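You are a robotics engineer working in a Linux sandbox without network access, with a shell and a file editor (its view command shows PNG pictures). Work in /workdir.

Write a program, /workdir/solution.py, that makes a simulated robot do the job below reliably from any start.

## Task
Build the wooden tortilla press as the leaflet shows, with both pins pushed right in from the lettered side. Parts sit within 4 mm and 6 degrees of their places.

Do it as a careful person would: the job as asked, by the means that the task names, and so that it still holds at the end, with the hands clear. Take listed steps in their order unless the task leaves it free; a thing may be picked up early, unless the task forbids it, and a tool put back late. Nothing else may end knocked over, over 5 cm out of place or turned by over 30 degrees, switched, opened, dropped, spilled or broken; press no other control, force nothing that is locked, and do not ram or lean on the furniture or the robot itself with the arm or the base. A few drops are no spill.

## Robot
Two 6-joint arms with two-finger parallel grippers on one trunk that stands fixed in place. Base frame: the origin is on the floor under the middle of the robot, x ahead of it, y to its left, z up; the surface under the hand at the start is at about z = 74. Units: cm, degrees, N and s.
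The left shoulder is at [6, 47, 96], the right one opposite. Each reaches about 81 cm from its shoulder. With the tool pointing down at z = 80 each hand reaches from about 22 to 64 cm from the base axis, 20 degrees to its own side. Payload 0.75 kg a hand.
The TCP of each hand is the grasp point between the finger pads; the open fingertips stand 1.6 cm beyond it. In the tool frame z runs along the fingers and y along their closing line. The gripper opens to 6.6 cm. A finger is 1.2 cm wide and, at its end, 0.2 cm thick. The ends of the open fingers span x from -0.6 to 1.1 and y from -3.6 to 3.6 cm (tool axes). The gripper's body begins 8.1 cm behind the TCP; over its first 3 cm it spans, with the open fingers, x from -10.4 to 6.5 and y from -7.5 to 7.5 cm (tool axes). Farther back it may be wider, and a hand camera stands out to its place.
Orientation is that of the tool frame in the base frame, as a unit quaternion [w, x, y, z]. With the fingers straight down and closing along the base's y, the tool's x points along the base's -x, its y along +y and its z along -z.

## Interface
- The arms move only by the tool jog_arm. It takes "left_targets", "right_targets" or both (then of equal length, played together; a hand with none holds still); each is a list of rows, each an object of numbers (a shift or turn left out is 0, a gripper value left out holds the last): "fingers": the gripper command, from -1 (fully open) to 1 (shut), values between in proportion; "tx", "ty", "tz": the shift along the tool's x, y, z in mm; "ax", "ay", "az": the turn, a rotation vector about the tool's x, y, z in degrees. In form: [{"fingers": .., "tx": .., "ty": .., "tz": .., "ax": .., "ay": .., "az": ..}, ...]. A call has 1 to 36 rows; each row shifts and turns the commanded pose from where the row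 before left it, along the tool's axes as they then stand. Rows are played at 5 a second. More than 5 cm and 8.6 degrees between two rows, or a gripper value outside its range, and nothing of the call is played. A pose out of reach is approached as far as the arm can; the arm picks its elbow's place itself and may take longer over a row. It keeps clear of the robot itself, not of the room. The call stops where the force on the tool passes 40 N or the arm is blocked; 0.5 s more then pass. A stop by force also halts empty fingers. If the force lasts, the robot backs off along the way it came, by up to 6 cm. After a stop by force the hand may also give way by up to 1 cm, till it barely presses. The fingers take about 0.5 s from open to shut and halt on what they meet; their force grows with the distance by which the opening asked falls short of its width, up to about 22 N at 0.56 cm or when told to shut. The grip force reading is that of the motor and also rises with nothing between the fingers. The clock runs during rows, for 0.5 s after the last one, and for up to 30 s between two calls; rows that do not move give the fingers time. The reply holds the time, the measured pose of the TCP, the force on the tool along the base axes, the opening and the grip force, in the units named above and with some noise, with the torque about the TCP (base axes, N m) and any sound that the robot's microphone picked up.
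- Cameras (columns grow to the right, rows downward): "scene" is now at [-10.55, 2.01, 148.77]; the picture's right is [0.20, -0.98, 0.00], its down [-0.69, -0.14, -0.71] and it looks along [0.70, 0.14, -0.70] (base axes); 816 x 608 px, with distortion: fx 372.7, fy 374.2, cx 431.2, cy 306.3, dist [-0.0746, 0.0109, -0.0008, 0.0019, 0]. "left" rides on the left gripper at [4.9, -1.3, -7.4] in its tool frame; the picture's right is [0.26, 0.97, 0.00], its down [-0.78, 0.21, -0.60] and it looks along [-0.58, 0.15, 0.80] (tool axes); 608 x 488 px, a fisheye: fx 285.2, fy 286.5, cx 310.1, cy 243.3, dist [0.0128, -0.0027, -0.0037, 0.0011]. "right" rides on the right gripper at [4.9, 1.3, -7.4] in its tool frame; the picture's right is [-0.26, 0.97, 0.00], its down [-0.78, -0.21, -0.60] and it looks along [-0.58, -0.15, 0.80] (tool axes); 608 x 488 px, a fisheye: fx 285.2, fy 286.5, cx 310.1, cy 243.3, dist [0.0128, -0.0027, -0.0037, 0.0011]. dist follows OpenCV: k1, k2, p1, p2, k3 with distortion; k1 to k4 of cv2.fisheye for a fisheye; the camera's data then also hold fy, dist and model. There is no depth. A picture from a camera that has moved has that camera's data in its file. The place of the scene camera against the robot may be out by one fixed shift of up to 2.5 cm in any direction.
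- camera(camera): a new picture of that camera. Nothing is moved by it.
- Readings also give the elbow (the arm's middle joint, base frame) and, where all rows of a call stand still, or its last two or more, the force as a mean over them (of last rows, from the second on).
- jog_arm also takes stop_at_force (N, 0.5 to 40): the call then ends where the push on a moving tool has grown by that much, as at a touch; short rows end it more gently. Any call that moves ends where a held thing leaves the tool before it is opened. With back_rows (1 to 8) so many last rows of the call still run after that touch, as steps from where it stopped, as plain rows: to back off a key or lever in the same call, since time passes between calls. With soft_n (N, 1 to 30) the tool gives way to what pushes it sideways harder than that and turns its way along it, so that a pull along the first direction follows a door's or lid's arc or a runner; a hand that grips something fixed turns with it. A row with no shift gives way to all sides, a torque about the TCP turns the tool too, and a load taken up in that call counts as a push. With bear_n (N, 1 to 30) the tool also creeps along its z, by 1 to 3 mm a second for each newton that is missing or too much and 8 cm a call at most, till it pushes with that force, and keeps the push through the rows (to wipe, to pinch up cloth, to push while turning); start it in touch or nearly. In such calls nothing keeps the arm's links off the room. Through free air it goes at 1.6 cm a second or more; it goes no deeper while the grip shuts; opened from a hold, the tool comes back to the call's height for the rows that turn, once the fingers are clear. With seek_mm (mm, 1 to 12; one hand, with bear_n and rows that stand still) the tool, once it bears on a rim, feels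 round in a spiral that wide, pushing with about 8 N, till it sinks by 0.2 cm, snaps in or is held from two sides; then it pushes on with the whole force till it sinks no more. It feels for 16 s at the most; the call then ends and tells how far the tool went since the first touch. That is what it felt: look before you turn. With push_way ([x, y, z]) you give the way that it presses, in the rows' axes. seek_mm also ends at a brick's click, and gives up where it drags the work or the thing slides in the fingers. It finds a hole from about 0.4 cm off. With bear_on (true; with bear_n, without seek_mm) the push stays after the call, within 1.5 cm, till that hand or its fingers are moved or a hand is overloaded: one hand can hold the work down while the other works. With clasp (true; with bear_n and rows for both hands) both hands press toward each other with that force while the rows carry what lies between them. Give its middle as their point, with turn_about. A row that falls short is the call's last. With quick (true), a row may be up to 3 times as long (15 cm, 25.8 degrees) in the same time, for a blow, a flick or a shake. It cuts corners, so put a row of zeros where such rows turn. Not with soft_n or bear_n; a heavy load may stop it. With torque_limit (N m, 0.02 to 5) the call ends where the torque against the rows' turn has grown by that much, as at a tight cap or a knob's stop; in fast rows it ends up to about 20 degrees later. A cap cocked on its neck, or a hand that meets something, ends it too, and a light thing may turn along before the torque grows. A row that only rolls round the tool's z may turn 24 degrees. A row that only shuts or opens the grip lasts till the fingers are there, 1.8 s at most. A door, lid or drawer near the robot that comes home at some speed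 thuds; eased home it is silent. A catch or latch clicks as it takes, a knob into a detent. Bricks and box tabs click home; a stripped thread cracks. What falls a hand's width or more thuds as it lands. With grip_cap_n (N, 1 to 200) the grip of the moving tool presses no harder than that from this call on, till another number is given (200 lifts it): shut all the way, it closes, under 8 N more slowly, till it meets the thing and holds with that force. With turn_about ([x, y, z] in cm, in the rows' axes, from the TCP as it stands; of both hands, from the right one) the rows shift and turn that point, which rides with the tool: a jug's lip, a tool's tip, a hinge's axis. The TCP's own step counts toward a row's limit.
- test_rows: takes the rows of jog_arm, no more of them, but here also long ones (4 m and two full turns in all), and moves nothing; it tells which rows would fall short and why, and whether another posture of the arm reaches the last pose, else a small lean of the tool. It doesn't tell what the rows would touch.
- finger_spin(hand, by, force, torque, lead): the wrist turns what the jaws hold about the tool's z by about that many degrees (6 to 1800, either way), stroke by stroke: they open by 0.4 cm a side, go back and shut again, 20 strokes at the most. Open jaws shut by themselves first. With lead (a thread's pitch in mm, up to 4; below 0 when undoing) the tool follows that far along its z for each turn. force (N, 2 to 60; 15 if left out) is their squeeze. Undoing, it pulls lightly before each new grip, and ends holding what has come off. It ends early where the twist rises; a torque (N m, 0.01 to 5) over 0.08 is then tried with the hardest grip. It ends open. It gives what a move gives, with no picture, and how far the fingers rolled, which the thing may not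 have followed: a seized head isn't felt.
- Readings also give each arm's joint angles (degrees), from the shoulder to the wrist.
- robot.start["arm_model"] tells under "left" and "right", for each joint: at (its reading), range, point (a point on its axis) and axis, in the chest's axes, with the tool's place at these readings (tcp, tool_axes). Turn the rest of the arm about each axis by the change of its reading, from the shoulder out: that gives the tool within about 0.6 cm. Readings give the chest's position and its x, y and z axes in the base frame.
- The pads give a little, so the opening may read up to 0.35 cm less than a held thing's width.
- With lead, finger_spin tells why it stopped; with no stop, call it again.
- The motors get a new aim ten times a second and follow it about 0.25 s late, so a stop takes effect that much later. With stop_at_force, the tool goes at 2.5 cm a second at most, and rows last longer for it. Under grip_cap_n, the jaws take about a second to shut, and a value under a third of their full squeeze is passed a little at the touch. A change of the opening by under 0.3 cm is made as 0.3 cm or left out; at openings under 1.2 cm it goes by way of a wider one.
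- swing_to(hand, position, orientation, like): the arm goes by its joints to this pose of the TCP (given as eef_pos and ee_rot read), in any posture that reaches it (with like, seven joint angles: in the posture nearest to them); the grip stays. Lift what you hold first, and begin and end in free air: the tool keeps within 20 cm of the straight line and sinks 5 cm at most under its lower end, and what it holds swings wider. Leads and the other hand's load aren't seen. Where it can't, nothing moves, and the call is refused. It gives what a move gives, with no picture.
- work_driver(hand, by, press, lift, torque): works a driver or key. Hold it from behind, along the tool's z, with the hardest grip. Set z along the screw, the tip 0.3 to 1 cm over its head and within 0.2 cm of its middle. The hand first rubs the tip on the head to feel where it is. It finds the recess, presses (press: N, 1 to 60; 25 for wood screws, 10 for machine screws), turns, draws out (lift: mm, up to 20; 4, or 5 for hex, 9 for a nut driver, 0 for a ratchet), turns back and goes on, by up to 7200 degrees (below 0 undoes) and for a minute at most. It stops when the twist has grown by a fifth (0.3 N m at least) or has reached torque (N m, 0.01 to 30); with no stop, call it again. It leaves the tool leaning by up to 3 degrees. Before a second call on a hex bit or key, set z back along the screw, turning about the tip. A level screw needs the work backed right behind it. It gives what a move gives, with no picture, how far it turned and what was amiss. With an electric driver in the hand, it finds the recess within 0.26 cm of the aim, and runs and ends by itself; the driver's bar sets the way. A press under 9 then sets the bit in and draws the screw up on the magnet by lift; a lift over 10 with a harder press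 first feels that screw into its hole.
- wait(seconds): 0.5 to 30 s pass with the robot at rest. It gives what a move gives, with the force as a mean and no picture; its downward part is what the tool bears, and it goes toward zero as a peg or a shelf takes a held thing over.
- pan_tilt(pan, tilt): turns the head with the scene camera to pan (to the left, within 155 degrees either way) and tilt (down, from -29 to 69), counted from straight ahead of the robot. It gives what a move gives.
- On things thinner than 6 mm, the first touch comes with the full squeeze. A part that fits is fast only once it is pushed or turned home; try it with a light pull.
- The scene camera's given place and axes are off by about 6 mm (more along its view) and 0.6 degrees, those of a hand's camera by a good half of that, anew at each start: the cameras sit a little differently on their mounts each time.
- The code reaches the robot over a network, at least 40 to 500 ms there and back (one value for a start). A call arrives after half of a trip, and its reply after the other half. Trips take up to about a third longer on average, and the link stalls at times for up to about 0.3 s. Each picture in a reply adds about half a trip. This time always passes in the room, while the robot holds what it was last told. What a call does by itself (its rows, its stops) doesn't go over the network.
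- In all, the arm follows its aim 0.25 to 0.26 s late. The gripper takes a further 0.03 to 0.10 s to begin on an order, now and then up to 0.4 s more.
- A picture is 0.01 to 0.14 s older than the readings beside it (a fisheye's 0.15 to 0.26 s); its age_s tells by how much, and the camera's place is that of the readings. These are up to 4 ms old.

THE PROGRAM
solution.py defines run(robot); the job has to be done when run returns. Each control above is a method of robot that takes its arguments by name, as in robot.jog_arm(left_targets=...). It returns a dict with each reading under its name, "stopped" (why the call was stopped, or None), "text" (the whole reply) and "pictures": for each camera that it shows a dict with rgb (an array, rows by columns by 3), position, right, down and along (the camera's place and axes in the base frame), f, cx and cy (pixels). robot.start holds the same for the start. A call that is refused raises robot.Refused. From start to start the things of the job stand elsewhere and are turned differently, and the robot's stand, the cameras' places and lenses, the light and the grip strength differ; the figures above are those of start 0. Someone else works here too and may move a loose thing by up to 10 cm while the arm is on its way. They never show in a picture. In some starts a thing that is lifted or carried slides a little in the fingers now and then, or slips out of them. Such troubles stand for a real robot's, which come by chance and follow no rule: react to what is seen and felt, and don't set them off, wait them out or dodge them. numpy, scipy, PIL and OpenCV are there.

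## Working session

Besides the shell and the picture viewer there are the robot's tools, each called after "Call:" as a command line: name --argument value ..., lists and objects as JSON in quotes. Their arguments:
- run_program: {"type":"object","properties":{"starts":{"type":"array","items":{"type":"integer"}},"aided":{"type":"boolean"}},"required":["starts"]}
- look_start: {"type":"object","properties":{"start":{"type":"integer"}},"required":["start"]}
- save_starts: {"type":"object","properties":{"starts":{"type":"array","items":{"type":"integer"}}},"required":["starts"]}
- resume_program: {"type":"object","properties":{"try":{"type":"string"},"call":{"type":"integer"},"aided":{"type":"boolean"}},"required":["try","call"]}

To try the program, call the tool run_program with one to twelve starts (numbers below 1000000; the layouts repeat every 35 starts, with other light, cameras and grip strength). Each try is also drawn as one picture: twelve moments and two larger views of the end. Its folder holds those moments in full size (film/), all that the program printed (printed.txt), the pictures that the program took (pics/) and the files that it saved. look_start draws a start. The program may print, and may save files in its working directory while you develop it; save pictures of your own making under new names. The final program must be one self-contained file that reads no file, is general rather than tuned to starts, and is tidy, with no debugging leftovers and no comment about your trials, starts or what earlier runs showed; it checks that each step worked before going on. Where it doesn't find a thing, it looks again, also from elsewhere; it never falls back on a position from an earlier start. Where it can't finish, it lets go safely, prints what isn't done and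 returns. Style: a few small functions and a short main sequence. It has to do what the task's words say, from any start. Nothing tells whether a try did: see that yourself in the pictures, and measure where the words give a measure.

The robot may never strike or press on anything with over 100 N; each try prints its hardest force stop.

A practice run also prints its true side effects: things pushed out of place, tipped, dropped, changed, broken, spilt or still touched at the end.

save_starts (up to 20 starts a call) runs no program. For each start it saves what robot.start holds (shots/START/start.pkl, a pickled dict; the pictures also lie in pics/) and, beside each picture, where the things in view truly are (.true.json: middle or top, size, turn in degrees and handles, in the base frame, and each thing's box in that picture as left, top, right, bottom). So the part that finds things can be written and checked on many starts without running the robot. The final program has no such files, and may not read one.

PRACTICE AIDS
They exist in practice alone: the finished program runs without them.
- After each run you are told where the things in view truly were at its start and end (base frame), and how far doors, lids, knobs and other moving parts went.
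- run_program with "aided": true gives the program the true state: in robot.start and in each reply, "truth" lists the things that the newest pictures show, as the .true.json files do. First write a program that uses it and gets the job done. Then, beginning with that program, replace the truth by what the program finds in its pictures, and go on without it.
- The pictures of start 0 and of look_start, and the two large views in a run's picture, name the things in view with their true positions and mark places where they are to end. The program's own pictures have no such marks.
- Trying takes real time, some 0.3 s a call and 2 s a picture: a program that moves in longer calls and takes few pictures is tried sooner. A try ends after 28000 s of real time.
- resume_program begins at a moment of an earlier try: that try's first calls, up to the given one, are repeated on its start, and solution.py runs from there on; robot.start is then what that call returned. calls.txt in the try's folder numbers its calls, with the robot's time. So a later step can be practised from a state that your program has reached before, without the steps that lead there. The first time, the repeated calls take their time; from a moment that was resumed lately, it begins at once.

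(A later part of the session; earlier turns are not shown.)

```bash
cd /workdir && sed -n 1,270p runs/034_start140/log.txt | cut -c1-230
```

```text
   0.0 left mount 0.90 [-0.12  0.19  0.2  -0.04 -0.    0.02]
   0.0 right mount 0.87 [-0.03 -0.23 -0.06  0.05 -0.01 -0.05]
   9.1 CHECKPOINT
   9.1   find base 0.82 next 0.42 at [55.3 16.5 75.4] up 1.0 yaw 100 err [-1.76 -0.34 -0.    0.65]
   9.1       pic 0 base 0.93 n 495 e [ 0.01 -0.16 -0.17 -0.17  0.04 -0.06] sd [0.02 0.11 0.12 0.19 0.25 0.2 ]
   9.1   find leaflet 0.59 next 0.41 at [78.  22.8 87.2] up 1.0 yaw -2 err None
   9.1       pic 0 leaflet 0.87 n 188 e [-0.14  0.03  0.22 -0.05  0.3  -0.34] sd [0.11 0.05 0.07 0.18 0.22 0.31]
   9.1   find pin rest 0.85 next 0.40 at [52.5 -5.2 74.8] up 1.0 yaw -115 err None
   9.1       pic 0 pin rest 0.89 n 159 e [-0.03  0.06 -0.08 -0.05  0.12  0.1 ] sd [0.05 0.11 0.13 0.22 0.19 0.5 ]
   9.1   find plate 0.92 next 0.77 at [42.7 51.1 76.6] up 1.0 yaw -91 err [-1.88 -0.6  -0.    0.5 ]
   9.1       pic 0 plate 0.91 n 502 e [-0.11  0.13 -0.19 -0.03 -0.19 -0.04] sd [0.06 0.07 0.09 0.16 0.14 0.14]
   9.1   find lever 0.90 next 0.49 at [ 69.2 -20.9  75.3] up 1.0 yaw 176 err [-1.76 -0.13 -0.   -0.07]
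   9.1       pic 0 lever 0.93 n 237 e [-0.04  0.02 -0.07 -0.05 -0.1   0.  ] sd [0.15 0.03 0.13 0.16 0.17 0.15]
   9.1   find tall post 0.90 next 0.88 at [ 28.6 -14.1  79.1] up 1.0 yaw 82 err [-1.5  -0.4   0.05 -3.98]
   9.1       rival tall post 0.76 own 0.90
   9.1       pic 0 tall post 0.84 n 155 e [-0.02 -0.04 -0.05 -0.03 -0.08  2.67] sd [0.03 0.1  0.14 0.15 0.14 1.41]
   9.1   find short post 0.93 next 0.73 at [30.3 29.4 77.6] up 1.0 yaw 156 err [-1.73 -0.45  0.05 -0.52]
   9.1       rival short post 0.66 own 0.93
   9.1       pic 0 short post 0.94 n 176 e [-0.01 -0.02 -0.02 -0.04 -0.01  0.15] sd [0.05 0.07 0.1  0.15 0.15 0.99]
   9.1   find pin 0.93 next 0.70 at [51.1 -8.  76.2] up 1.0 yaw -26 err [-1.63 -0.46 -0.    0.02]
   9.1       pic 0 pin 0.95 n 117 e [ 0.02  0.01 -0.02  0.01  0.03 -0.02] sd [0.1  0.04 0.11 0.15 0.15 0.4 ]
   9.1   find tall post 0.88 next 0.64 at [41.4  5.6 79. ] up 1.0 yaw 130 err [-1.53 -0.44  0.05 -0.78]
   9.1       rival tall post 0.79 own 0.88
   9.1       pic 0 tall post 0.94 n 209 e [ 0.01  0.   -0.02 -0.02 -0.    0.79] sd [0.05 0.07 0.09 0.14 0.14 1.01]
   9.1   find short post 0.86 next 0.72 at [51.  33.1 77.6] up 1.0 yaw 14 err [-1.78 -0.43  0.05 -0.01]
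   9.1       rival short post 0.61 own 0.86
   9.1       pic 0 short post 0.86 n 176 e [ 0.01  0.02 -0.01  0.07 -0.01 -0.2 ] sd [0.08 0.03 0.07 0.14 0.15 0.93]
   9.1   find pin 0.94 next 0.55 at [53.9 -2.2 76.2] up 1.0 yaw -26 err [-1.6  -0.45 -0.    0.26]
   9.1       pic 0 pin 0.95 n 117 e [ 0.02  0.   -0.01  0.01  0.03 -0.03] sd [0.09 0.05 0.09 0.15 0.15 0.42]
   9.1 vantage left [ 45.69  17.86  83.11  -0.   -23.    -0.  ]
  29.3       pic 1 base 0.90 n 291 e [ 1.88  1.02 -0.27  1.15  1.89  2.61] sd [0.02 0.01 0.01 0.07 0.15 0.12]
  29.3   label 1 1.32 0.51
  29.3       pic 1 short post 0.20 n 132 e [ 0.7  -0.53  0.02  0.15  0.09  2.77] sd [0.12 0.08 0.07 0.2  0.16 0.72]
  29.3       pic 1 short post 0.86 n 132 e [ 2.84 -1.11  0.01  0.03 -0.    1.68] sd [0.09 0.06 0.06 0.2  0.16 0.96]
  29.3       rival short post 0.87 own 0.87
  29.3 vantage left [ 50.91  23.45  86.77  -7.85 -18.96 -44.53]
  35.1       pic 2 base 0.89 n 317 e [-0.1   0.03 -0.03  0.2  -0.12  0.14] sd [0.01 0.01 0.02 0.18 0.09 0.06]
  35.1       pic 2 short post 0.86 n 163 e [-0.13 -0.15 -0.06 -0.11  0.13 -1.04] sd [0.03 0.01 0.03 0.12 0.15 0.3 ]
  35.1       rival short post 0.52 own 0.74
  35.1 vantage left [  58.45   27.04   83.11  -21.04  -16.14 -103.41]
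  40.5       pic 3 base 0.88 n 456 e [-0.05  0.03 -0.01 -0.17 -0.01  0.  ] sd [0.01 0.01 0.01 0.1  0.05 0.04]
  40.5       pic 3 lever 0.68 n 220 e [-0.38  0.17  0.03  0.02 -0.    0.29] sd [0.09 0.16 0.04 0.13 0.14 0.48]
  40.5       pic 3 lever 0.90 n 220 e [-3.04  0.69 -0.08 -0.08 -0.06 -0.32] sd [0.06 0.3  0.07 0.14 0.16 0.97]
  45.0 vantage right [ 46.27   7.68  87.94  13.74 -33.16  43.56]
  52.2       pic 4 base 0.84 n 456 e [-0.16  0.54  0.2  -0.51  0.73  2.77] sd [0.01 0.02 0.02 0.1  0.1  0.09]
  52.2   label 1 1.43 0.42
  52.2       pic 4 pin 0.48 n 115 e [ 0.71  0.58 -0.02  0.04  0.    1.13] sd [0.09 0.02 0.06 0.18 0.17 0.23]
  52.2       pic 4 pin 0.91 n 115 e [ 2.87  0.68 -0.03  0.07 -0.04  0.25] sd [0.08 0.02 0.06 0.18 0.16 0.17]
  52.2 vantage right [ 46.08   7.27  87.94  13.74 -33.16  43.56]
  54.8     lag right [ 0.16  0.58 -1.33 -0.15  0.67  0.41] F [ 9.2 14.5 -2.3] q [55. 61. 40. -8. 44. 11.]
  54.8       pic 5 base 0.84 n 456 e [-0.01  0.02  0.02  0.1  -0.02 -0.05] sd [0.01 0.02 0.02 0.09 0.08 0.08]
  54.8   label 1 1.42 0.41
  54.8       pic 5 pin 0.93 n 103 e [ 0.02 -0.03 -0.02  0.04 -0.02 -0.13] sd [0.05 0.01 0.04 0.15 0.14 0.16]
  54.8 vantage right [ 51.63   2.08  84.17  32.6  -42.48  69.9 ]
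  60.4       pic 6 base 0.92 n 433 e [-0.13 -0.11  0.08 -0.43 -0.03 -0.18] sd [0.02 0.02 0.01 0.08 0.06 0.06]
  60.4       pic 6 pin 0.82 n 78 e [-0.06 -0.13  0.1  -0.15 -0.13 -0.38] sd [0.01 0.03 0.03 0.15 0.16 0.21]
  66.3 CHECKPOINT
  66.3       pic 7 base 0.73 n 475 e [ 1.07  2.39 -0.24 -0.02 -0.04  0.21] sd [0.02 0.08 0.08 0.13 0.14 0.15]
  66.3       pic 7 base 0.92 n 475 e [ 1.05  2.56 -0.06 -0.05 -0.02  0.16] sd [0.02 0.08 0.09 0.13 0.14 0.15]
  66.3   label 1 1.80 0.60
  66.3       pic 7 pin rest 0.92 n 130 e [-0.03  0.05 -0.03 -0.01  0.05  0.13] sd [0.04 0.08 0.1  0.15 0.15 0.42]
  66.3       pic 7 plate 0.91 n 502 e [-0.06  0.11 -0.1  -0.11 -0.07  0.01] sd [0.05 0.06 0.07 0.13 0.12 0.13]
  66.3       pic 7 lever 0.80 n 224 e [ 2.15 -0.61 -0.22 -0.12 -0.04  0.72] sd [0.12 0.03 0.1  0.13 0.14 0.15]
  66.3       pic 7 tall post 0.86 n 155 e [-0.08 -0.14  0.03  0.02 -0.02  0.24] sd [0.03 0.07 0.11 0.13 0.12 1.01]
  66.3       rival tall post 0.78 own 0.92
  66.3       pic 7 short post 0.94 n 176 e [-0.09 -0.04 -0.   -0.01 -0.01  0.01] sd [0.04 0.06 0.08 0.13 0.13 0.74]
  66.3       rival short post 0.67 own 0.94
  66.3       pic 7 pin 0.95 n 117 e [0.13 0.01 0.   0.   0.01 0.04] sd [0.09 0.04 0.09 0.13 0.13 0.33]
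  66.3       pic 7 tall post 0.94 n 209 e [-0.08 -0.04  0.01  0.02 -0.01 -0.3 ] sd [0.04 0.06 0.08 0.13 0.12 0.74]
  66.3       rival tall post 0.77 own 0.91
  66.3       pic 7 short post 0.26 n 176 e [ 0.2   1.04  0.07 -0.06  0.03 -0.19] sd [0.1  0.04 0.06 0.13 0.14 0.56]
  66.3       pic 7 short post 0.86 n 176 e [-2.71  1.02 -0.01  0.03 -0.    1.  ] sd [0.08 0.03 0.06 0.13 0.14 0.9 ]
  66.3       rival short post 0.62 own 0.87
  66.3       pic 7 pin 0.77 n 117 e [-0.12 -0.25 -0.01  0.   -0.    0.44] sd [0.1  0.04 0.08 0.14 0.14 0.38]
  66.3       pic 7 pin 0.95 n 117 e [-1.35 -0.39 -0.01  0.    0.02  1.77] sd [0.09 0.04 0.08 0.14 0.13 0.42]
  66.3 plan base here inf best 8.11
  66.3   onward 10.94
  66.3 hop tall post left 0.34 inf [41.26  6.02] [29.26 22.02] [ -0.4   0.    9.    0.   -0.  180. ]
  85.8       pic 8 tall post 0.25 n 161 e [-0.17 -0.39  0.   -0.48  0.13 -1.21] sd [0.04 0.04 0.08 0.21 0.19 0.71]
  85.8       pic 8 tall post 0.86 n 161 e [-1.14 -1.26 -0.05 -0.28 -0.13 -1.38] sd [0.02 0.02 0.05 0.12 0.14 0.36]
  85.8       rival tall post 0.60 own 0.79
  85.8 TROUBLE the tall post lies otherwise than it seemed
  91.0 CHECKPOINT
  91.0       pic 9 base 0.94 n 442 e [ 0.04 -0.09  0.08  0.11 -0.01 -0.03] sd [0.02 0.07 0.08 0.12 0.13 0.14]
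  91.0   label -1 1.87 0.60
  91.0       pic 9 pin rest 0.93 n 123 e [-0.03  0.   -0.02 -0.01  0.03  0.  ] sd [0.04 0.08 0.09 0.14 0.14 0.42]
  91.0       pic 9 plate 0.91 n 502 e [-0.04  0.05 -0.11 -0.1  -0.06  0.01] sd [0.05 0.05 0.07 0.12 0.11 0.13]
  91.0       pic 9 lever 0.94 n 247 e [ 0.11  0.01 -0.03 -0.01 -0.02  0.05] sd [0.1  0.03 0.09 0.13 0.13 0.14]
  91.0       pic 9 tall post 0.89 n 159 e [-0.02 -0.03  0.01  0.01 -0.    0.23] sd [0.03 0.07 0.1  0.13 0.12 0.83]
  91.0       rival tall post 0.77 own 0.93
  91.0       pic 9 short post 0.94 n 176 e [-0.01 -0.03 -0.   -0.   -0.01  0.04] sd [0.04 0.06 0.08 0.13 0.12 0.65]
  91.0       rival short post 0.67 own 0.94
  91.0       pic 9 pin 0.95 n 117 e [ 0.03  0.02 -0.    0.    0.01 -0.01] sd [0.08 0.04 0.08 0.13 0.13 0.32]
  91.0       pic 9 tall post 0.82 n 209 e [ 1.06  1.15 -0.03 -0.06  0.04  0.47] sd [0.04 0.06 0.07 0.12 0.12 0.53]
  91.0       rival tall post 0.77 own 0.90
  91.0       pic 9 short post 0.89 n 176 e [ 0.07  0.    0.    0.04 -0.    0.13] sd [0.08 0.03 0.06 0.12 0.13 0.67]
  91.0       rival short post 0.63 own 0.87
  91.0       pic 9 pin 0.95 n 117 e [ 0.04  0.03 -0.    0.    0.01  0.07] sd [0.08 0.04 0.07 0.13 0.13 0.35]
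  91.0 plan base here inf best 8.43
  91.0   onward 11.25
  91.0 hop tall post left 0.42 inf [42.    5.44] [30.   21.44] [ -0.   -0.4   9.   -0.   -0.  -90. ]
 110.5       pic 10 tall post 0.86 n 155 e [-0.67 -0.44 -0.01  0.16 -0.07  0.09] sd [0.02 0.02 0.04 0.15 0.12 0.42]
 110.5       rival tall post 0.63 own 0.84
 112.5       pic 11 tall post 0.89 n 155 e [-0.03  0.01 -0.01  0.15 -0.07  0.15] sd [0.02 0.02 0.03 0.12 0.1  0.36]
 112.5       rival tall post 0.65 own 0.84
 114.8     reach 0.09
 116.8     reach 0.09
 118.0 gripped tall post 3.10 3.20
 119.9       pic 12 tall post 0.83 n 155 e [-0.1  -0.    0.12  0.09  1.57  0.68] sd [0.02 0.02 0.02 0.13 0.1  0.35]
 127.9       pic 13 tall post 0.92 n 155 e [ 0.02 -0.01 -0.04 -0.01 -0.   -0.24] sd [0.01 0.02 0.02 0.11 0.09 0.25]
 129.4     reach 0.21
 130.4     reach 0.08
 136.1       pic 14 tall post 0.92 n 155 e [-0.05  0.05  0.03  0.31 -0.23 -0.55] sd [0.02 0.02 0.04 0.13 0.12 0.44]
 136.1       rival tall post 0.51 own 0.77
 141.2 CHECKPOINT
 141.2       pic 15 base 0.94 n 495 e [ 0.02 -0.08  0.1   0.1  -0.    0.04] sd [0.02 0.07 0.08 0.11 0.12 0.13]
 141.2   label -1 1.83 0.60
 141.2       pic 15 pin rest 0.93 n 123 e [-0.02 -0.02 -0.02 -0.01  0.03 -0.12] sd [0.04 0.07 0.08 0.13 0.13 0.41]
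 141.2       pic 15 plate 0.91 n 502 e [-0.01  0.03 -0.09 -0.1  -0.05  0.02] sd [0.05 0.05 0.07 0.12 0.11 0.13]
 141.2       pic 15 lever 0.94 n 251 e [ 0.01 -0.01 -0.02 -0.01 -0.03  0.02] sd [0.1  0.03 0.09 0.13 0.13 0.14]
 141.2       pic 15 tall post 0.91 n 166 e [ 0.01  0.    0.01  0.01 -0.02 -0.1 ] sd [0.03 0.06 0.09 0.12 0.12 0.74]
 141.2       rival tall post 0.79 own 0.94
 141.2       pic 15 short post 0.94 n 176 e [-0.   -0.01 -0.    0.   -0.01  0.03] sd [0.04 0.05 0.07 0.12 0.12 0.61]
 141.2       rival short post 0.67 own 0.94
 141.2       pic 15 pin 0.95 n 117 e [ 0.03 -0.   -0.    0.    0.01  0.03] sd [0.08 0.04 0.08 0.13 0.13 0.32]
 141.2       pic 15 tall post 0.76 n 209 e [-1.71 -0.68  0.    0.   -0.04  0.52] sd [0.04 0.05 0.07 0.12 0.12 0.52]
 141.2       pic 15 tall post 0.94 n 209 e [-1.74 -0.7  -0.   -0.    0.03  0.69] sd [0.04 0.05 0.07 0.12 0.12 0.81]
 141.2       rival tall post 0.82 own 0.94
 141.2       pic 15 short post 0.89 n 176 e [ 0.01 -0.   -0.01  0.04 -0.01 -0.03] sd [0.07 0.03 0.06 0.12 0.13 0.6 ]
 141.2       rival short post 0.62 own 0.87
 141.2       pic 15 pin 0.95 n 117 e [ 0.01  0.   -0.01  0.    0.01  0.02] sd [0.08 0.04 0.07 0.13 0.13 0.33]
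 141.2 plan base here inf best 4.94
 141.2   onward 7.66
 141.2 drag base left [-10.2   0.    3.2   0.   -0.    0. ] [ 53.03  17.23 -78.82] [  41.03   11.23 -108.82] 7
 160.7       pic 16 base 0.31 n 407 e [ 0.26 -0.22  0.03  0.03 -0.53 -0.93] sd [0.01 0.01 0.03 0.16 0.11 0.07]
 160.7       pic 16 base 0.84 n 407 e [ 0.57  1.82  0.02  0.17  0.14 -1.23] sd [0.01 0.01 0.01 0.11 0.06 0.04]
 160.7 TROUBLE the base lies otherwise than it seemed
 165.0 CHECKPOINT
 165.0       pic 17 base 0.79 n 499 e [-0.54 -1.69 -0.08  0.06 -0.02  1.17] sd [0.02 0.07 0.08 0.11 0.12 0.13]
 165.0       pic 17 base 0.93 n 499 e [-0.53 -1.86  0.12  0.1  -0.    1.21] sd [0.02 0.07 0.08 0.11 0.13 0.13]
 165.0   label -1 1.81 0.60
 165.0       pic 17 pin rest 0.93 n 123 e [ 0.03 -0.04 -0.03 -0.01  0.03  0.07] sd [0.04 0.07 0.08 0.13 0.13 0.41]
 165.0       pic 17 plate 0.92 n 502 e [-0.    0.02 -0.09 -0.11 -0.04 -0.01] sd [0.05 0.05 0.07 0.12 0.11 0.13]
 165.0       pic 17 lever 0.94 n 253 e [-0.01  0.   -0.01 -0.   -0.03 -0.08] sd [0.1  0.03 0.09 0.13 0.13 0.14]
 165.0       pic 17 tall post 0.84 n 163 e [ 0.01  0.    0.01  0.01 -0.03 -0.04] sd [0.03 0.06 0.09 0.12 0.12 0.72]
 165.0       rival tall post 0.77 own 0.92
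 165.0       pic 17 short post 0.94 n 176 e [-0.01 -0.   -0.   -0.01 -0.01 -0.09] sd [0.04 0.05 0.07 0.12 0.12 0.59]
 165.0       rival short post 0.67 own 0.93
 165.0       pic 17 pin 0.95 n 117 e [ 0.02  0.01 -0.01  0.    0.01 -0.03] sd [0.08 0.04 0.08 0.13 0.13 0.32]
 165.0       pic 17 tall post 0.95 n 209 e [-0.    0.01  0.   -0.01  0.03  0.06] sd [0.04 0.04 0.07 0.12 0.12 0.61]
 165.0       rival tall post 0.81 own 0.94
 165.0       pic 17 short post 0.89 n 176 e [-0.    0.   -0.01  0.04 -0.    0.02] sd [0.07 0.03 0.06 0.12 0.13 0.57]
 165.0       rival short post 0.60 own 0.88
 165.0       pic 17 pin 0.95 n 117 e [ 0.01 -0.   -0.    0.    0.01 -0.  ] sd [0.08 0.04 0.07 0.13 0.13 0.33]
 165.0 plan base here inf best 5.04
 165.0   onward 7.77
 165.0 drag base left [-10.2   0.    3.2   0.   -0.    0. ] [ 53.08  17.25 -78.91] [  41.08   11.25 -108.91] 8
 182.3       pic 18 base 0.31 n 406 e [ 0.18 -0.23  0.09  0.23 -0.22 -0.98] sd [0.01 0.01 0.03 0.16 0.1  0.07]
 182.3       pic 18 base 0.86 n 406 e [ 0.54  1.78 -0.01  0.11  0.12 -1.18] sd [0.01 0.01 0.01 0.11 0.06 0.04]
 182.3 TROUBLE the base lies otherwise than it seemed
 186.7 CHECKPOINT
 186.7       pic 19 base 0.80 n 499 e [-0.5  -1.66 -0.08  0.04 -0.03  1.13] sd [0.02 0.07 0.08 0.11 0.12 0.13]
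 186.7   label -1 1.85 0.60
 186.7       pic 19 pin rest 0.90 n 123 e [-0.14  0.51  0.09  0.04  0.03 -0.05] sd [0.04 0.07 0.08 0.13 0.13 0.4 ]
 186.7       pic 19 plate 0.90 n 502 e [-0.    0.37 -0.02 -0.08  0.01 -0.07] sd [0.05 0.05 0.07 0.12 0.11 0.13]
 186.7       pic 19 lever 0.94 n 247 e [-0.16  0.02  0.02  0.01 -0.03  0.02] sd [0.1  0.03 0.09 0.13 0.13 0.14]
 186.7       pic 19 tall post 0.86 n 162 e [ 0.01 -0.14  0.01  0.01 -0.02 -0.01] sd [0.03 0.06 0.09 0.12 0.12 0.71]
 186.7       rival tall post 0.77 own 0.92
 186.7       pic 19 short post 0.94 n 176 e [-0.14 -0.06 -0.   -0.   -0.01  0.01] sd [0.04 0.05 0.07 0.13 0.12 0.58]
 186.7       rival short post 0.67 own 0.93
 186.7       pic 19 pin 0.95 n 117 e [ 0.09  0.03  0.    0.    0.01 -0.  ] sd [0.08 0.04 0.08 0.13 0.13 0.32]
 186.7       pic 19 tall post 0.94 n 209 e [ 0.09  0.03 -0.    0.    0.03 -0.01] sd [0.04 0.04 0.07 0.12 0.12 0.55]
 186.7       rival tall post 0.81 own 0.94
 186.7       pic 19 short post 0.89 n 176 e [ 0.09 -0.03  0.    0.04  0.   -0.23] sd [0.07 0.03 0.06 0.12 0.13 0.56]
 186.7       rival short post 0.63 own 0.88
 186.7       pic 19 pin 0.95 n 117 e [ 0.08  0.03 -0.    0.    0.01  0.01] sd [0.08 0.04 0.07 0.13 0.13 0.33]
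 186.7 plan base here inf best 2.66
 186.7   onward 5.55
 186.7 hop tall post left 3.29 inf [28.92 21.96] [28.92 37.96] [0.4  0.   8.97 0.   5.   0.  ]
 204.9       pic 20 tall post 0.83 n 123 e [ 0.71  0.03 -0.01  0.03  0.17 -0.25] sd [0.02 0.02 0.05 0.11 0.13 0.33]
 204.9       rival tall post 0.64 own 0.82
 206.9       pic 21 tall post 0.89 n 129 e [ 0.1   0.   -0.04  0.02  0.1  -0.23] sd [0.02 0.02 0.04 0.1  0.12 0.27]
 206.9       rival tall post 0.54 own 0.79
 209.2     reach 0.12
 211.2     reach 0.22
 212.2     reach 0.16
 213.1     reach 0.08
 214.3 gripped tall post 2.14 2.20
 216.2       pic 22 tall post 0.88 n 144 e [ 0.08 -0.03 -0.04 -0.72  0.14  0.28] sd [0.01 0.02 0.03 0.1  0.11 0.29]
 220.9       pic 23 tall post 0.84 n 147 e [ 0.01  0.   -0.04 -0.13  0.01 -0.2 ] sd [0.01 0.01 0.02 0.09 0.12 0.22]
 222.6     reach 0.17
 228.8       pic 24 tall post 0.84 n 143 e [ 0.06  0.02 -0.04  0.2   0.03  0.08] sd [0.02 0.02 0.05 0.11 0.16 0.34]
 228.8       rival tall post 0.56 own 0.78
 232.1 CHECKPOINT
 232.1       pic 25 base 0.94 n 495 e [-0.03 -0.12  0.1   0.09  0.01  0.06] sd [0.02 0.07 0.08 0.11 0.12 0.13]
 232.1   label -1 1.85 0.60
 232.1       pic 25 pin rest 0.93 n 123 e [ 0.01  0.01 -0.01 -0.01  0.04 -0.02] sd [0.04 0.07 0.08 0.13 0.13 0.41]
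 232.1       pic 25 plate 0.91 n 494 e [ 0.    0.05 -0.08 -0.08 -0.03  0.01] sd [0.05 0.05 0.07 0.12 0.11 0.14]
 232.1       pic 25 lever 0.94 n 247 e [-0.05 -0.01  0.    0.   -0.01  0.03] sd [0.1  0.03 0.09 0.13 0.13 0.14]
 232.1       pic 25 tall post 0.88 n 161 e [ 0.   -0.    0.01  0.   -0.02  0.04] sd [0.03 0.06 0.09 0.12 0.12 0.7 ]
 232.1       rival tall post 0.77 own 0.92
 232.1       pic 25 short post 0.94 n 176 e [-0.02  0.   -0.01 -0.01 -0.01 -0.01] sd [0.04 0.05 0.07 0.13 0.12 0.58]
 232.1       rival short post 0.67 own 0.93
 232.1       pic 25 pin 0.95 n 117 e [ 0.02 -0.   -0.    0.    0.01 -0.  ] sd [0.08 0.04 0.07 0.13 0.13 0.32]
 232.1       pic 25 tall post 0.88 n 155 e [-0.57 -0.82  0.02  0.01 -0.03  0.28] sd [0.02 0.06 0.07 0.12 0.11 0.56]
 232.1       rival tall post 0.69 own 0.84
 232.1       pic 25 short post 0.89 n 176 e [ 0.08 -0.03 -0.    0.04 -0.    0.04] sd [0.07 0.03 0.06 0.13 0.13 0.55]
 232.1       rival short post 0.63 own 0.87
 232.1       pic 25 pin 0.95 n 117 e [ 0.04  0.01 -0.    0.    0.01 -0.03] sd [0.08 0.04 0.07 0.13 0.13 0.33]
 232.1 plan base here inf best 2.71
 232.1   onward 5.59
 232.1 hop short post left 0.06 inf [52.74 33.45] [56.74 37.45] [ 0.4  0.   6.2  0.  -0.   0. ]
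 251.2       pic 26 short post 0.88 n 139 e [ 0.37 -0.25 -0.03  0.1   0.04  0.39] sd [0.02 0.01 0.04 0.12 0.14 0.32]
 251.2       rival short post 0.56 own 0.76
 253.2       pic 27 short post 0.86 n 139 e [ 0.02 -0.02 -0.03  0.04  0.02 -0.03] sd [0.02 0.01 0.03 0.11 0.13 0.27]
 253.2       rival short post 0.50 own 0.74
 255.5     reach 0.09
 257.4     reach 0.15
 259.1 gripped short post 2.11 2.20
 261.1       pic 28 short post 0.78 n 121 e [ 0.09  0.   -0.08 -0.09  0.66  0.47] sd [0.02 0.01 0.03 0.12 0.15 0.31]
 261.1       pic 28 short post 0.78 n 121 e [ 0.09  0.   -0.08 -0.1   0.68  0.49] sd [0.02 0.01 0.03 0.12 0.16 0.32]
 268.0       pic 29 short post 0.90 n 121 e [ 0.   -0.01  0.01  0.01 -0.32  0.12] sd [0.01 0.01 0.02 0.11 0.14 0.24]
 269.6     reach 0.16
 275.4       pic 30 short post 0.86 n 140 e [-0.06  0.13 -0.04  0.24  0.31 -0.81] sd [0.02 0.01 0.04 0.13 0.14 0.31]
 275.4       rival short post 0.41 own 0.66
 280.7 CHECKPOINT
 280.7       pic 31 base 0.94 n 495 e [ 0.   -0.06  0.07  0.07  0.01 -0.  ] sd [0.02 0.07 0.08 0.11 0.12 0.13]
 280.7   label -1 1.82 0.60
 280.7       pic 31 pin rest 0.93 n 123 e [-0.   -0.01 -0.02 -0.01  0.03  0.01] sd [0.04 0.07 0.08 0.13 0.14 0.41]
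 280.7       pic 31 plate 0.91 n 501 e [-0.01  0.03 -0.08 -0.07 -0.02 -0.03] sd [0.05 0.05 0.07 0.12 0.11 0.13]
 280.7       pic 31 lever 0.94 n 247 e [-0.01  0.   -0.01 -0.   -0.02 -0.01] sd [0.1  0.03 0.09 0.13 0.13 0.14]
 280.7       pic 31 tall post 0.86 n 162 e [-0.    0.    0.   -0.   -0.02  0.04] sd [0.03 0.06 0.09 0.13 0.12 0.69]
 280.7       rival tall post 0.77 own 0.92
 280.7       pic 31 short post 0.94 n 176 e [-0.   -0.   -0.01 -0.   -0.   -0.05] sd [0.04 0.05 0.07 0.13 0.12 0.58]
 280.7       rival short post 0.66 own 0.93
 280.7       pic 31 pin 0.95 n 117 e [ 0.    0.01 -0.01  0.    0.01 -0.04] sd [0.08 0.04 0.07 0.13 0.13 0.32]
 280.7       pic 31 tall post 0.94 n 155 e [-0.03 -0.04  0.01 -0.01  0.02  0.15] sd [0.02 0.06 0.07 0.12 0.11 0.62]
 280.7       rival tall post 0.70 own 0.84
 280.7       pic 31 short post 0.85 n 176 e [ 0.14 -0.23 -0.03  0.01 -0.01  0.04] sd [0.06 0.06 0.06 0.12 0.12 0.54]
 280.7       rival short post 0.60 own 0.84
 280.7       pic 31 pin 0.94 n 117 e [ 0.03  0.02 -0.    0.    0.01 -0.05] sd [0.08 0.04 0.07 0.14 0.13 0.33]
 280.7 plan base here inf best 2.74
 280.7   onward 5.64
 280.7 drag base left [-10.2   0.    3.2   0.   -0.    0. ] [ 54.33  17.45 -80.51] [ 38.33   3.45 -95.51] 13
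 298.2       pic 32 base 0.83 n 404 e [-0.07  0.3   0.03 -0.05  0.05 -0.01] sd [0.01 0.01 0.01 0.11 0.06 0.04]
 300.2       pic 33 base 0.82 n 389 e [ 0.02  0.02 -0.05 -0.1  -0.03  0.07] sd [0.01 0.01 0.01 0.1  0.05 0.04]
 302.7     reach 0.08
 304.7     reach 0.12
 305.9 gripped base 3.78 3.90
 309.5       pic 34 base 0.77 n 283 e [ 0.03  0.17 -0.03 -0.15  0.03  0.36] sd [0.01 0.01 0.01 0.12 0.06 0.04]
 309.5       pic 34 base 0.77 n 283 e [ 0.03  0.17 -0.03 -0.15  0.02  0.36] sd [0.01 0.01 0.01 0.12 0.06 0.04]
 309.5   slip [ 0.03 -0.1   0.15  0.15 -0.06  0.36] [-0.38  0.73 -0.   -0.    0.    2.09]
 313.0     lag left [ 0.79  0.28  0.1   0.21 -0.03 -1.36] F [-4.4  5.5 -0.2] q [-36.  42.  94.  -2.  44.  52.]
 313.0       pic 35 base 0.78 n 284 e [ 0.04  0.18 -0.    0.31  0.29  0.58] sd [0.01 0.01 0.01 0.11 0.06 0.04]
 313.0       pic 35 base 0.78 n 284 e [ 0.04  0.18 -0.    0.33  0.29  0.58] sd [0.01 0.01 0.01 0.11 0.06 0.04]
 313.0   slip [ 0.04 -0.05  0.15  0.52  0.09  0.58] [-0.59  0.74 -0.    0.    0.    2.58]
 316.7       pic 36 base 0.80 n 284 e [0.05 0.16 0.06 0.13 0.28 0.49] sd [0.01 0.01 0.01 0.11 0.06 0.04]
 316.7       pic 36 base 0.80 n 284 e [0.05 0.16 0.06 0.14 0.28 0.49] sd [0.01 0.01 0.01 0.11 0.06 0.04]
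 316.7   slip [ 0.03 -0.05  0.17  0.52  0.49  0.49] [-0.46  0.11 -0.    0.    0.    0.27]
 318.3       pic 37 base 0.80 n 284 e [0.05 0.16 0.03 0.07 0.22 0.46] sd [0.01 0.01 0.01 0.11 0.06 0.04]
 318.3   slip [ 0.02 -0.05  0.16  0.51  0.44  0.46] [-0.54  0.21 -0.    0.    0.    0.72]
 322.6       pic 38 base 0.83 n 358 e [-0.06 -0.08 -0.03 -0.03 -0.22  0.31] sd [0.01 0.01 0.01 0.11 0.06 0.04]
 322.6   dragged [-0.16  0.03 -0.   -0.   -0.01  0.76]
 327.4 CHECKPOINT
 327.4       pic 39 base 0.92 n 503 e [-0.04 -0.23  0.16  0.03  0.01 -0.06] sd [0.02 0.05 0.07 0.11 0.12 0.1 ]
 327.4   label -1 1.10 0.45
 327.4       pic 39 pin rest 0.93 n 123 e [ 0.03 -0.02 -0.02 -0.01  0.02 -0.  ] sd [0.04 0.07 0.07 0.14 0.14 0.41]
 327.4       pic 39 plate 0.91 n 501 e [ 0.04  0.05 -0.09 -0.07 -0.03 -0.  ] sd [0.05 0.05 0.07 0.12 0.11 0.13]
 327.4       pic 39 lever 0.94 n 245 e [-0.   -0.01 -0.01  0.   -0.02 -0.02] sd [0.09 0.03 0.08 0.13 0.13 0.14]
 327.4       pic 39 tall post 0.85 n 162 e [-0.01 -0.02 -0.01 -0.01 -0.02  0.31] sd [0.03 0.06 0.08 0.13 0.12 0.67]
```

```bash
cd /workdir && sed -n 495,640p runs/034_start140/log.txt | grep -v "pic \|rival\|label" | cut -c1-260
```

```text
 497.2     true ta 13.11 -3.25 6.10 (e -0.09 0.15 0.25) y0 t6
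 497.2     at [3.7  0.12 0.08] [-0.9  6.5  0.4] base [ 38.47   3.19 -96.33] F [  6. -11.  -6.]
 497.2   CAUGHT tall post 2 2.80
 499.8     true ta 14.62 -3.29 6.00 (e -0.12 0.18 0.20) y1 t6
 499.8     at [ 5.17  0.09 -0.07] [-0.6  6.3  0.8] base [ 38.48   3.21 -96.36] F [-5.  7.  2.]
 503.1     reach 0.15
 504.1     reach 0.07
 504.1     true ta 14.32 -3.22 6.20 (e -0.09 0.13 0.11) y-1 t1
 504.1     at [4.41 0.07 0.01] [-0.2 -0.2 -0.2] base [ 38.49   3.25 -96.45] F [-3.  5.  0.]
 504.1   edge in -1
 512.1     true ta 13.56 -3.70 6.10 (e -0.21 0.13 0.12) y0 t2
 512.1     at [ 3.58 -0.43 -0.08] [ 0.   0.5 -0. ] base [ 38.49   3.24 -96.46] F [  8. -10.  -5.]
 514.1     true ta 13.24 -3.54 6.10 (e -0.39 0.21 0.16) y0 t6
 514.1     at [ 3.19 -0.14 -0.04] [-0.6  1.8 -0.4] base [ 38.48   3.24 -96.44] F [  6. -11.  -5.]
 516.5     true ta 12.83 -3.48 6.30 (e -0.12 0.10 0.19) y0 t13
 516.5     at [ 3.84 -0.25  0.29] [ 0.4 12.6  0.4] base [ 38.49   3.24 -96.45] F [  7. -11.  -4.]
 516.5   CAUGHT tall post 2 0.80
 519.6     true ta 15.24 -3.43 6.00 (e -0.06 0.12 0.14) y1 t13
 519.6     at [ 6.34 -0.24 -0.05] [ 1.2 13.1  0.5] base [ 38.49   3.27 -96.43] F [-6.  8.  1.]
 523.2     true ta 15.52 -3.20 5.80 (e -0.09 0.10 -0.01) y0 t13
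 523.2     at [ 6.58 -0.04 -0.4 ] [ 1.3 12.9  0.3] base [ 38.49   3.25 -96.47] F [  8. -10.  -6.]
 523.2   CAUGHT tall post 2 0.80
 526.4     true ta 18.07 -3.53 5.90 (e -0.11 0.01 -0.04) y0 t13
 526.4     at [ 9.12 -0.49 -0.33] [ 1.6 13.1  0.2] base [ 38.5    3.25 -96.36] F [-5.  7.  4.]
 530.8     true ta 18.13 -3.12 6.10 (e -0.06 -0.08 0.00) y1 t13
 530.8     at [ 9.23 -0.17 -0.08] [ 1.6 13.1  0.2] base [ 38.51   3.27 -96.35] F [  8. -11.  -5.]
 530.8   CAUGHT tall post 2 0.80
 534.4     true ta 20.76 -3.35 6.10 (e -0.12 0.00 0.00) y1 t13
 534.4     at [11.8  -0.3  -0.09] [ 1.5 13.1  0.4] base [ 38.53   3.27 -96.47] F [-7. 10.  1.]
 539.1 TROUBLE tall post 2 sticks
 544.8     reach 0.14
 557.3 CHECKPOINT
 557.3 choose tall post 2 0.00 right [ 29.41 -13.4   74.  ] [ 0.4  0.   9.   0.  -0.   0. ] [  9.4   -3.15  10.2    0.    -0.   180.  ]
 568.6     reach 0.13
 570.5     reach 0.05
 571.7 gripped tall post 2.14 2.20
 576.3     true ta 15.21 -3.13 6.40 (e -0.02 0.01 -0.01) y0 t0
 576.3     at [5.41 0.02 0.09] [0.2 0.2 0.5] base [ 38.46   3.47 -95.98] F [1. 1. 3.]
 577.7     reach 0.12
 578.8     reach 0.06
 578.8     true ta 14.22 -3.23 6.30 (e -0.02 0.05 -0.02) y0 t0
 578.8     at [ 4.39 -0.04 -0.02] [ 0.1 -0.1 -0. ] base [ 38.45   3.45 -96.02] F [ 6.  6. -3.]
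 581.1     true ta 12.59 -3.10 6.30 (e 0.01 -0.00 -0.03) y0 t0
 581.1     at [ 2.81  0.04 -0.03] [ 0.1  0.1 -0.2] base [ 38.46   3.44 -95.98] F [-5. -8. -0.]
 583.0     true ta 11.70 -3.19 6.30 (e -0.04 0.06 -0.02) y0 t0
 583.0     at [ 1.85  0.03 -0.02] [-0.2 -0.1  0.2] base [ 38.45   3.44 -96.  ] F [-6. -8.  0.]
 585.2     true ta 10.58 -3.11 6.30 (e -0.03 -0.01 -0.02) y0 t0
 585.2     at [ 0.77  0.01 -0.02] [ 0.3  0.2 -0.2] base [ 38.46   3.45 -95.95] F [-6. -7. -1.]
 587.1     true ta 9.78 -3.09 6.30 (e -0.02 -0.04 -0.04) y0 t0
 587.1     at [-0.03  0.01 -0.04] [ 0.   0.1 -0.3] base [ 38.48   3.44 -95.95] F [ -7. -10.   0.]
 588.5     true ta 9.78 -3.09 6.30 (e -0.03 -0.03 0.02) y0 t0
 588.5     at [-0.02  0.01  0.02] [ 0.2  0.4 -0.3] base [ 38.47   3.42 -95.98] F [ 0. -1. -2.]
 593.0 SEATED tall post 2 [-0.05 -0.   -0.01] [-0.   0.1  0.4] base [ 38.49   3.39 -95.95]
 593.0     true ta 9.79 -3.19 6.20 (e -0.05 0.04 0.04) y0 t0
 598.2 CHECKPOINT
 598.2 plan plate here 0.29 best 0.29
 598.2 choose plate 0.27 left [44.78 49.98 73.99] [ -1.08   0.     4.16 -31.26   0.   177.27] [ -1.08   0.     6.96 -31.26   0.   177.27]
 611.5     reach 0.10
 613.4     reach 0.15
 614.6 gripped plate 3.88 3.90
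 623.2 vantage right [ 18.26  -0.28  93.12   4.97 -37.78  14.44]
```

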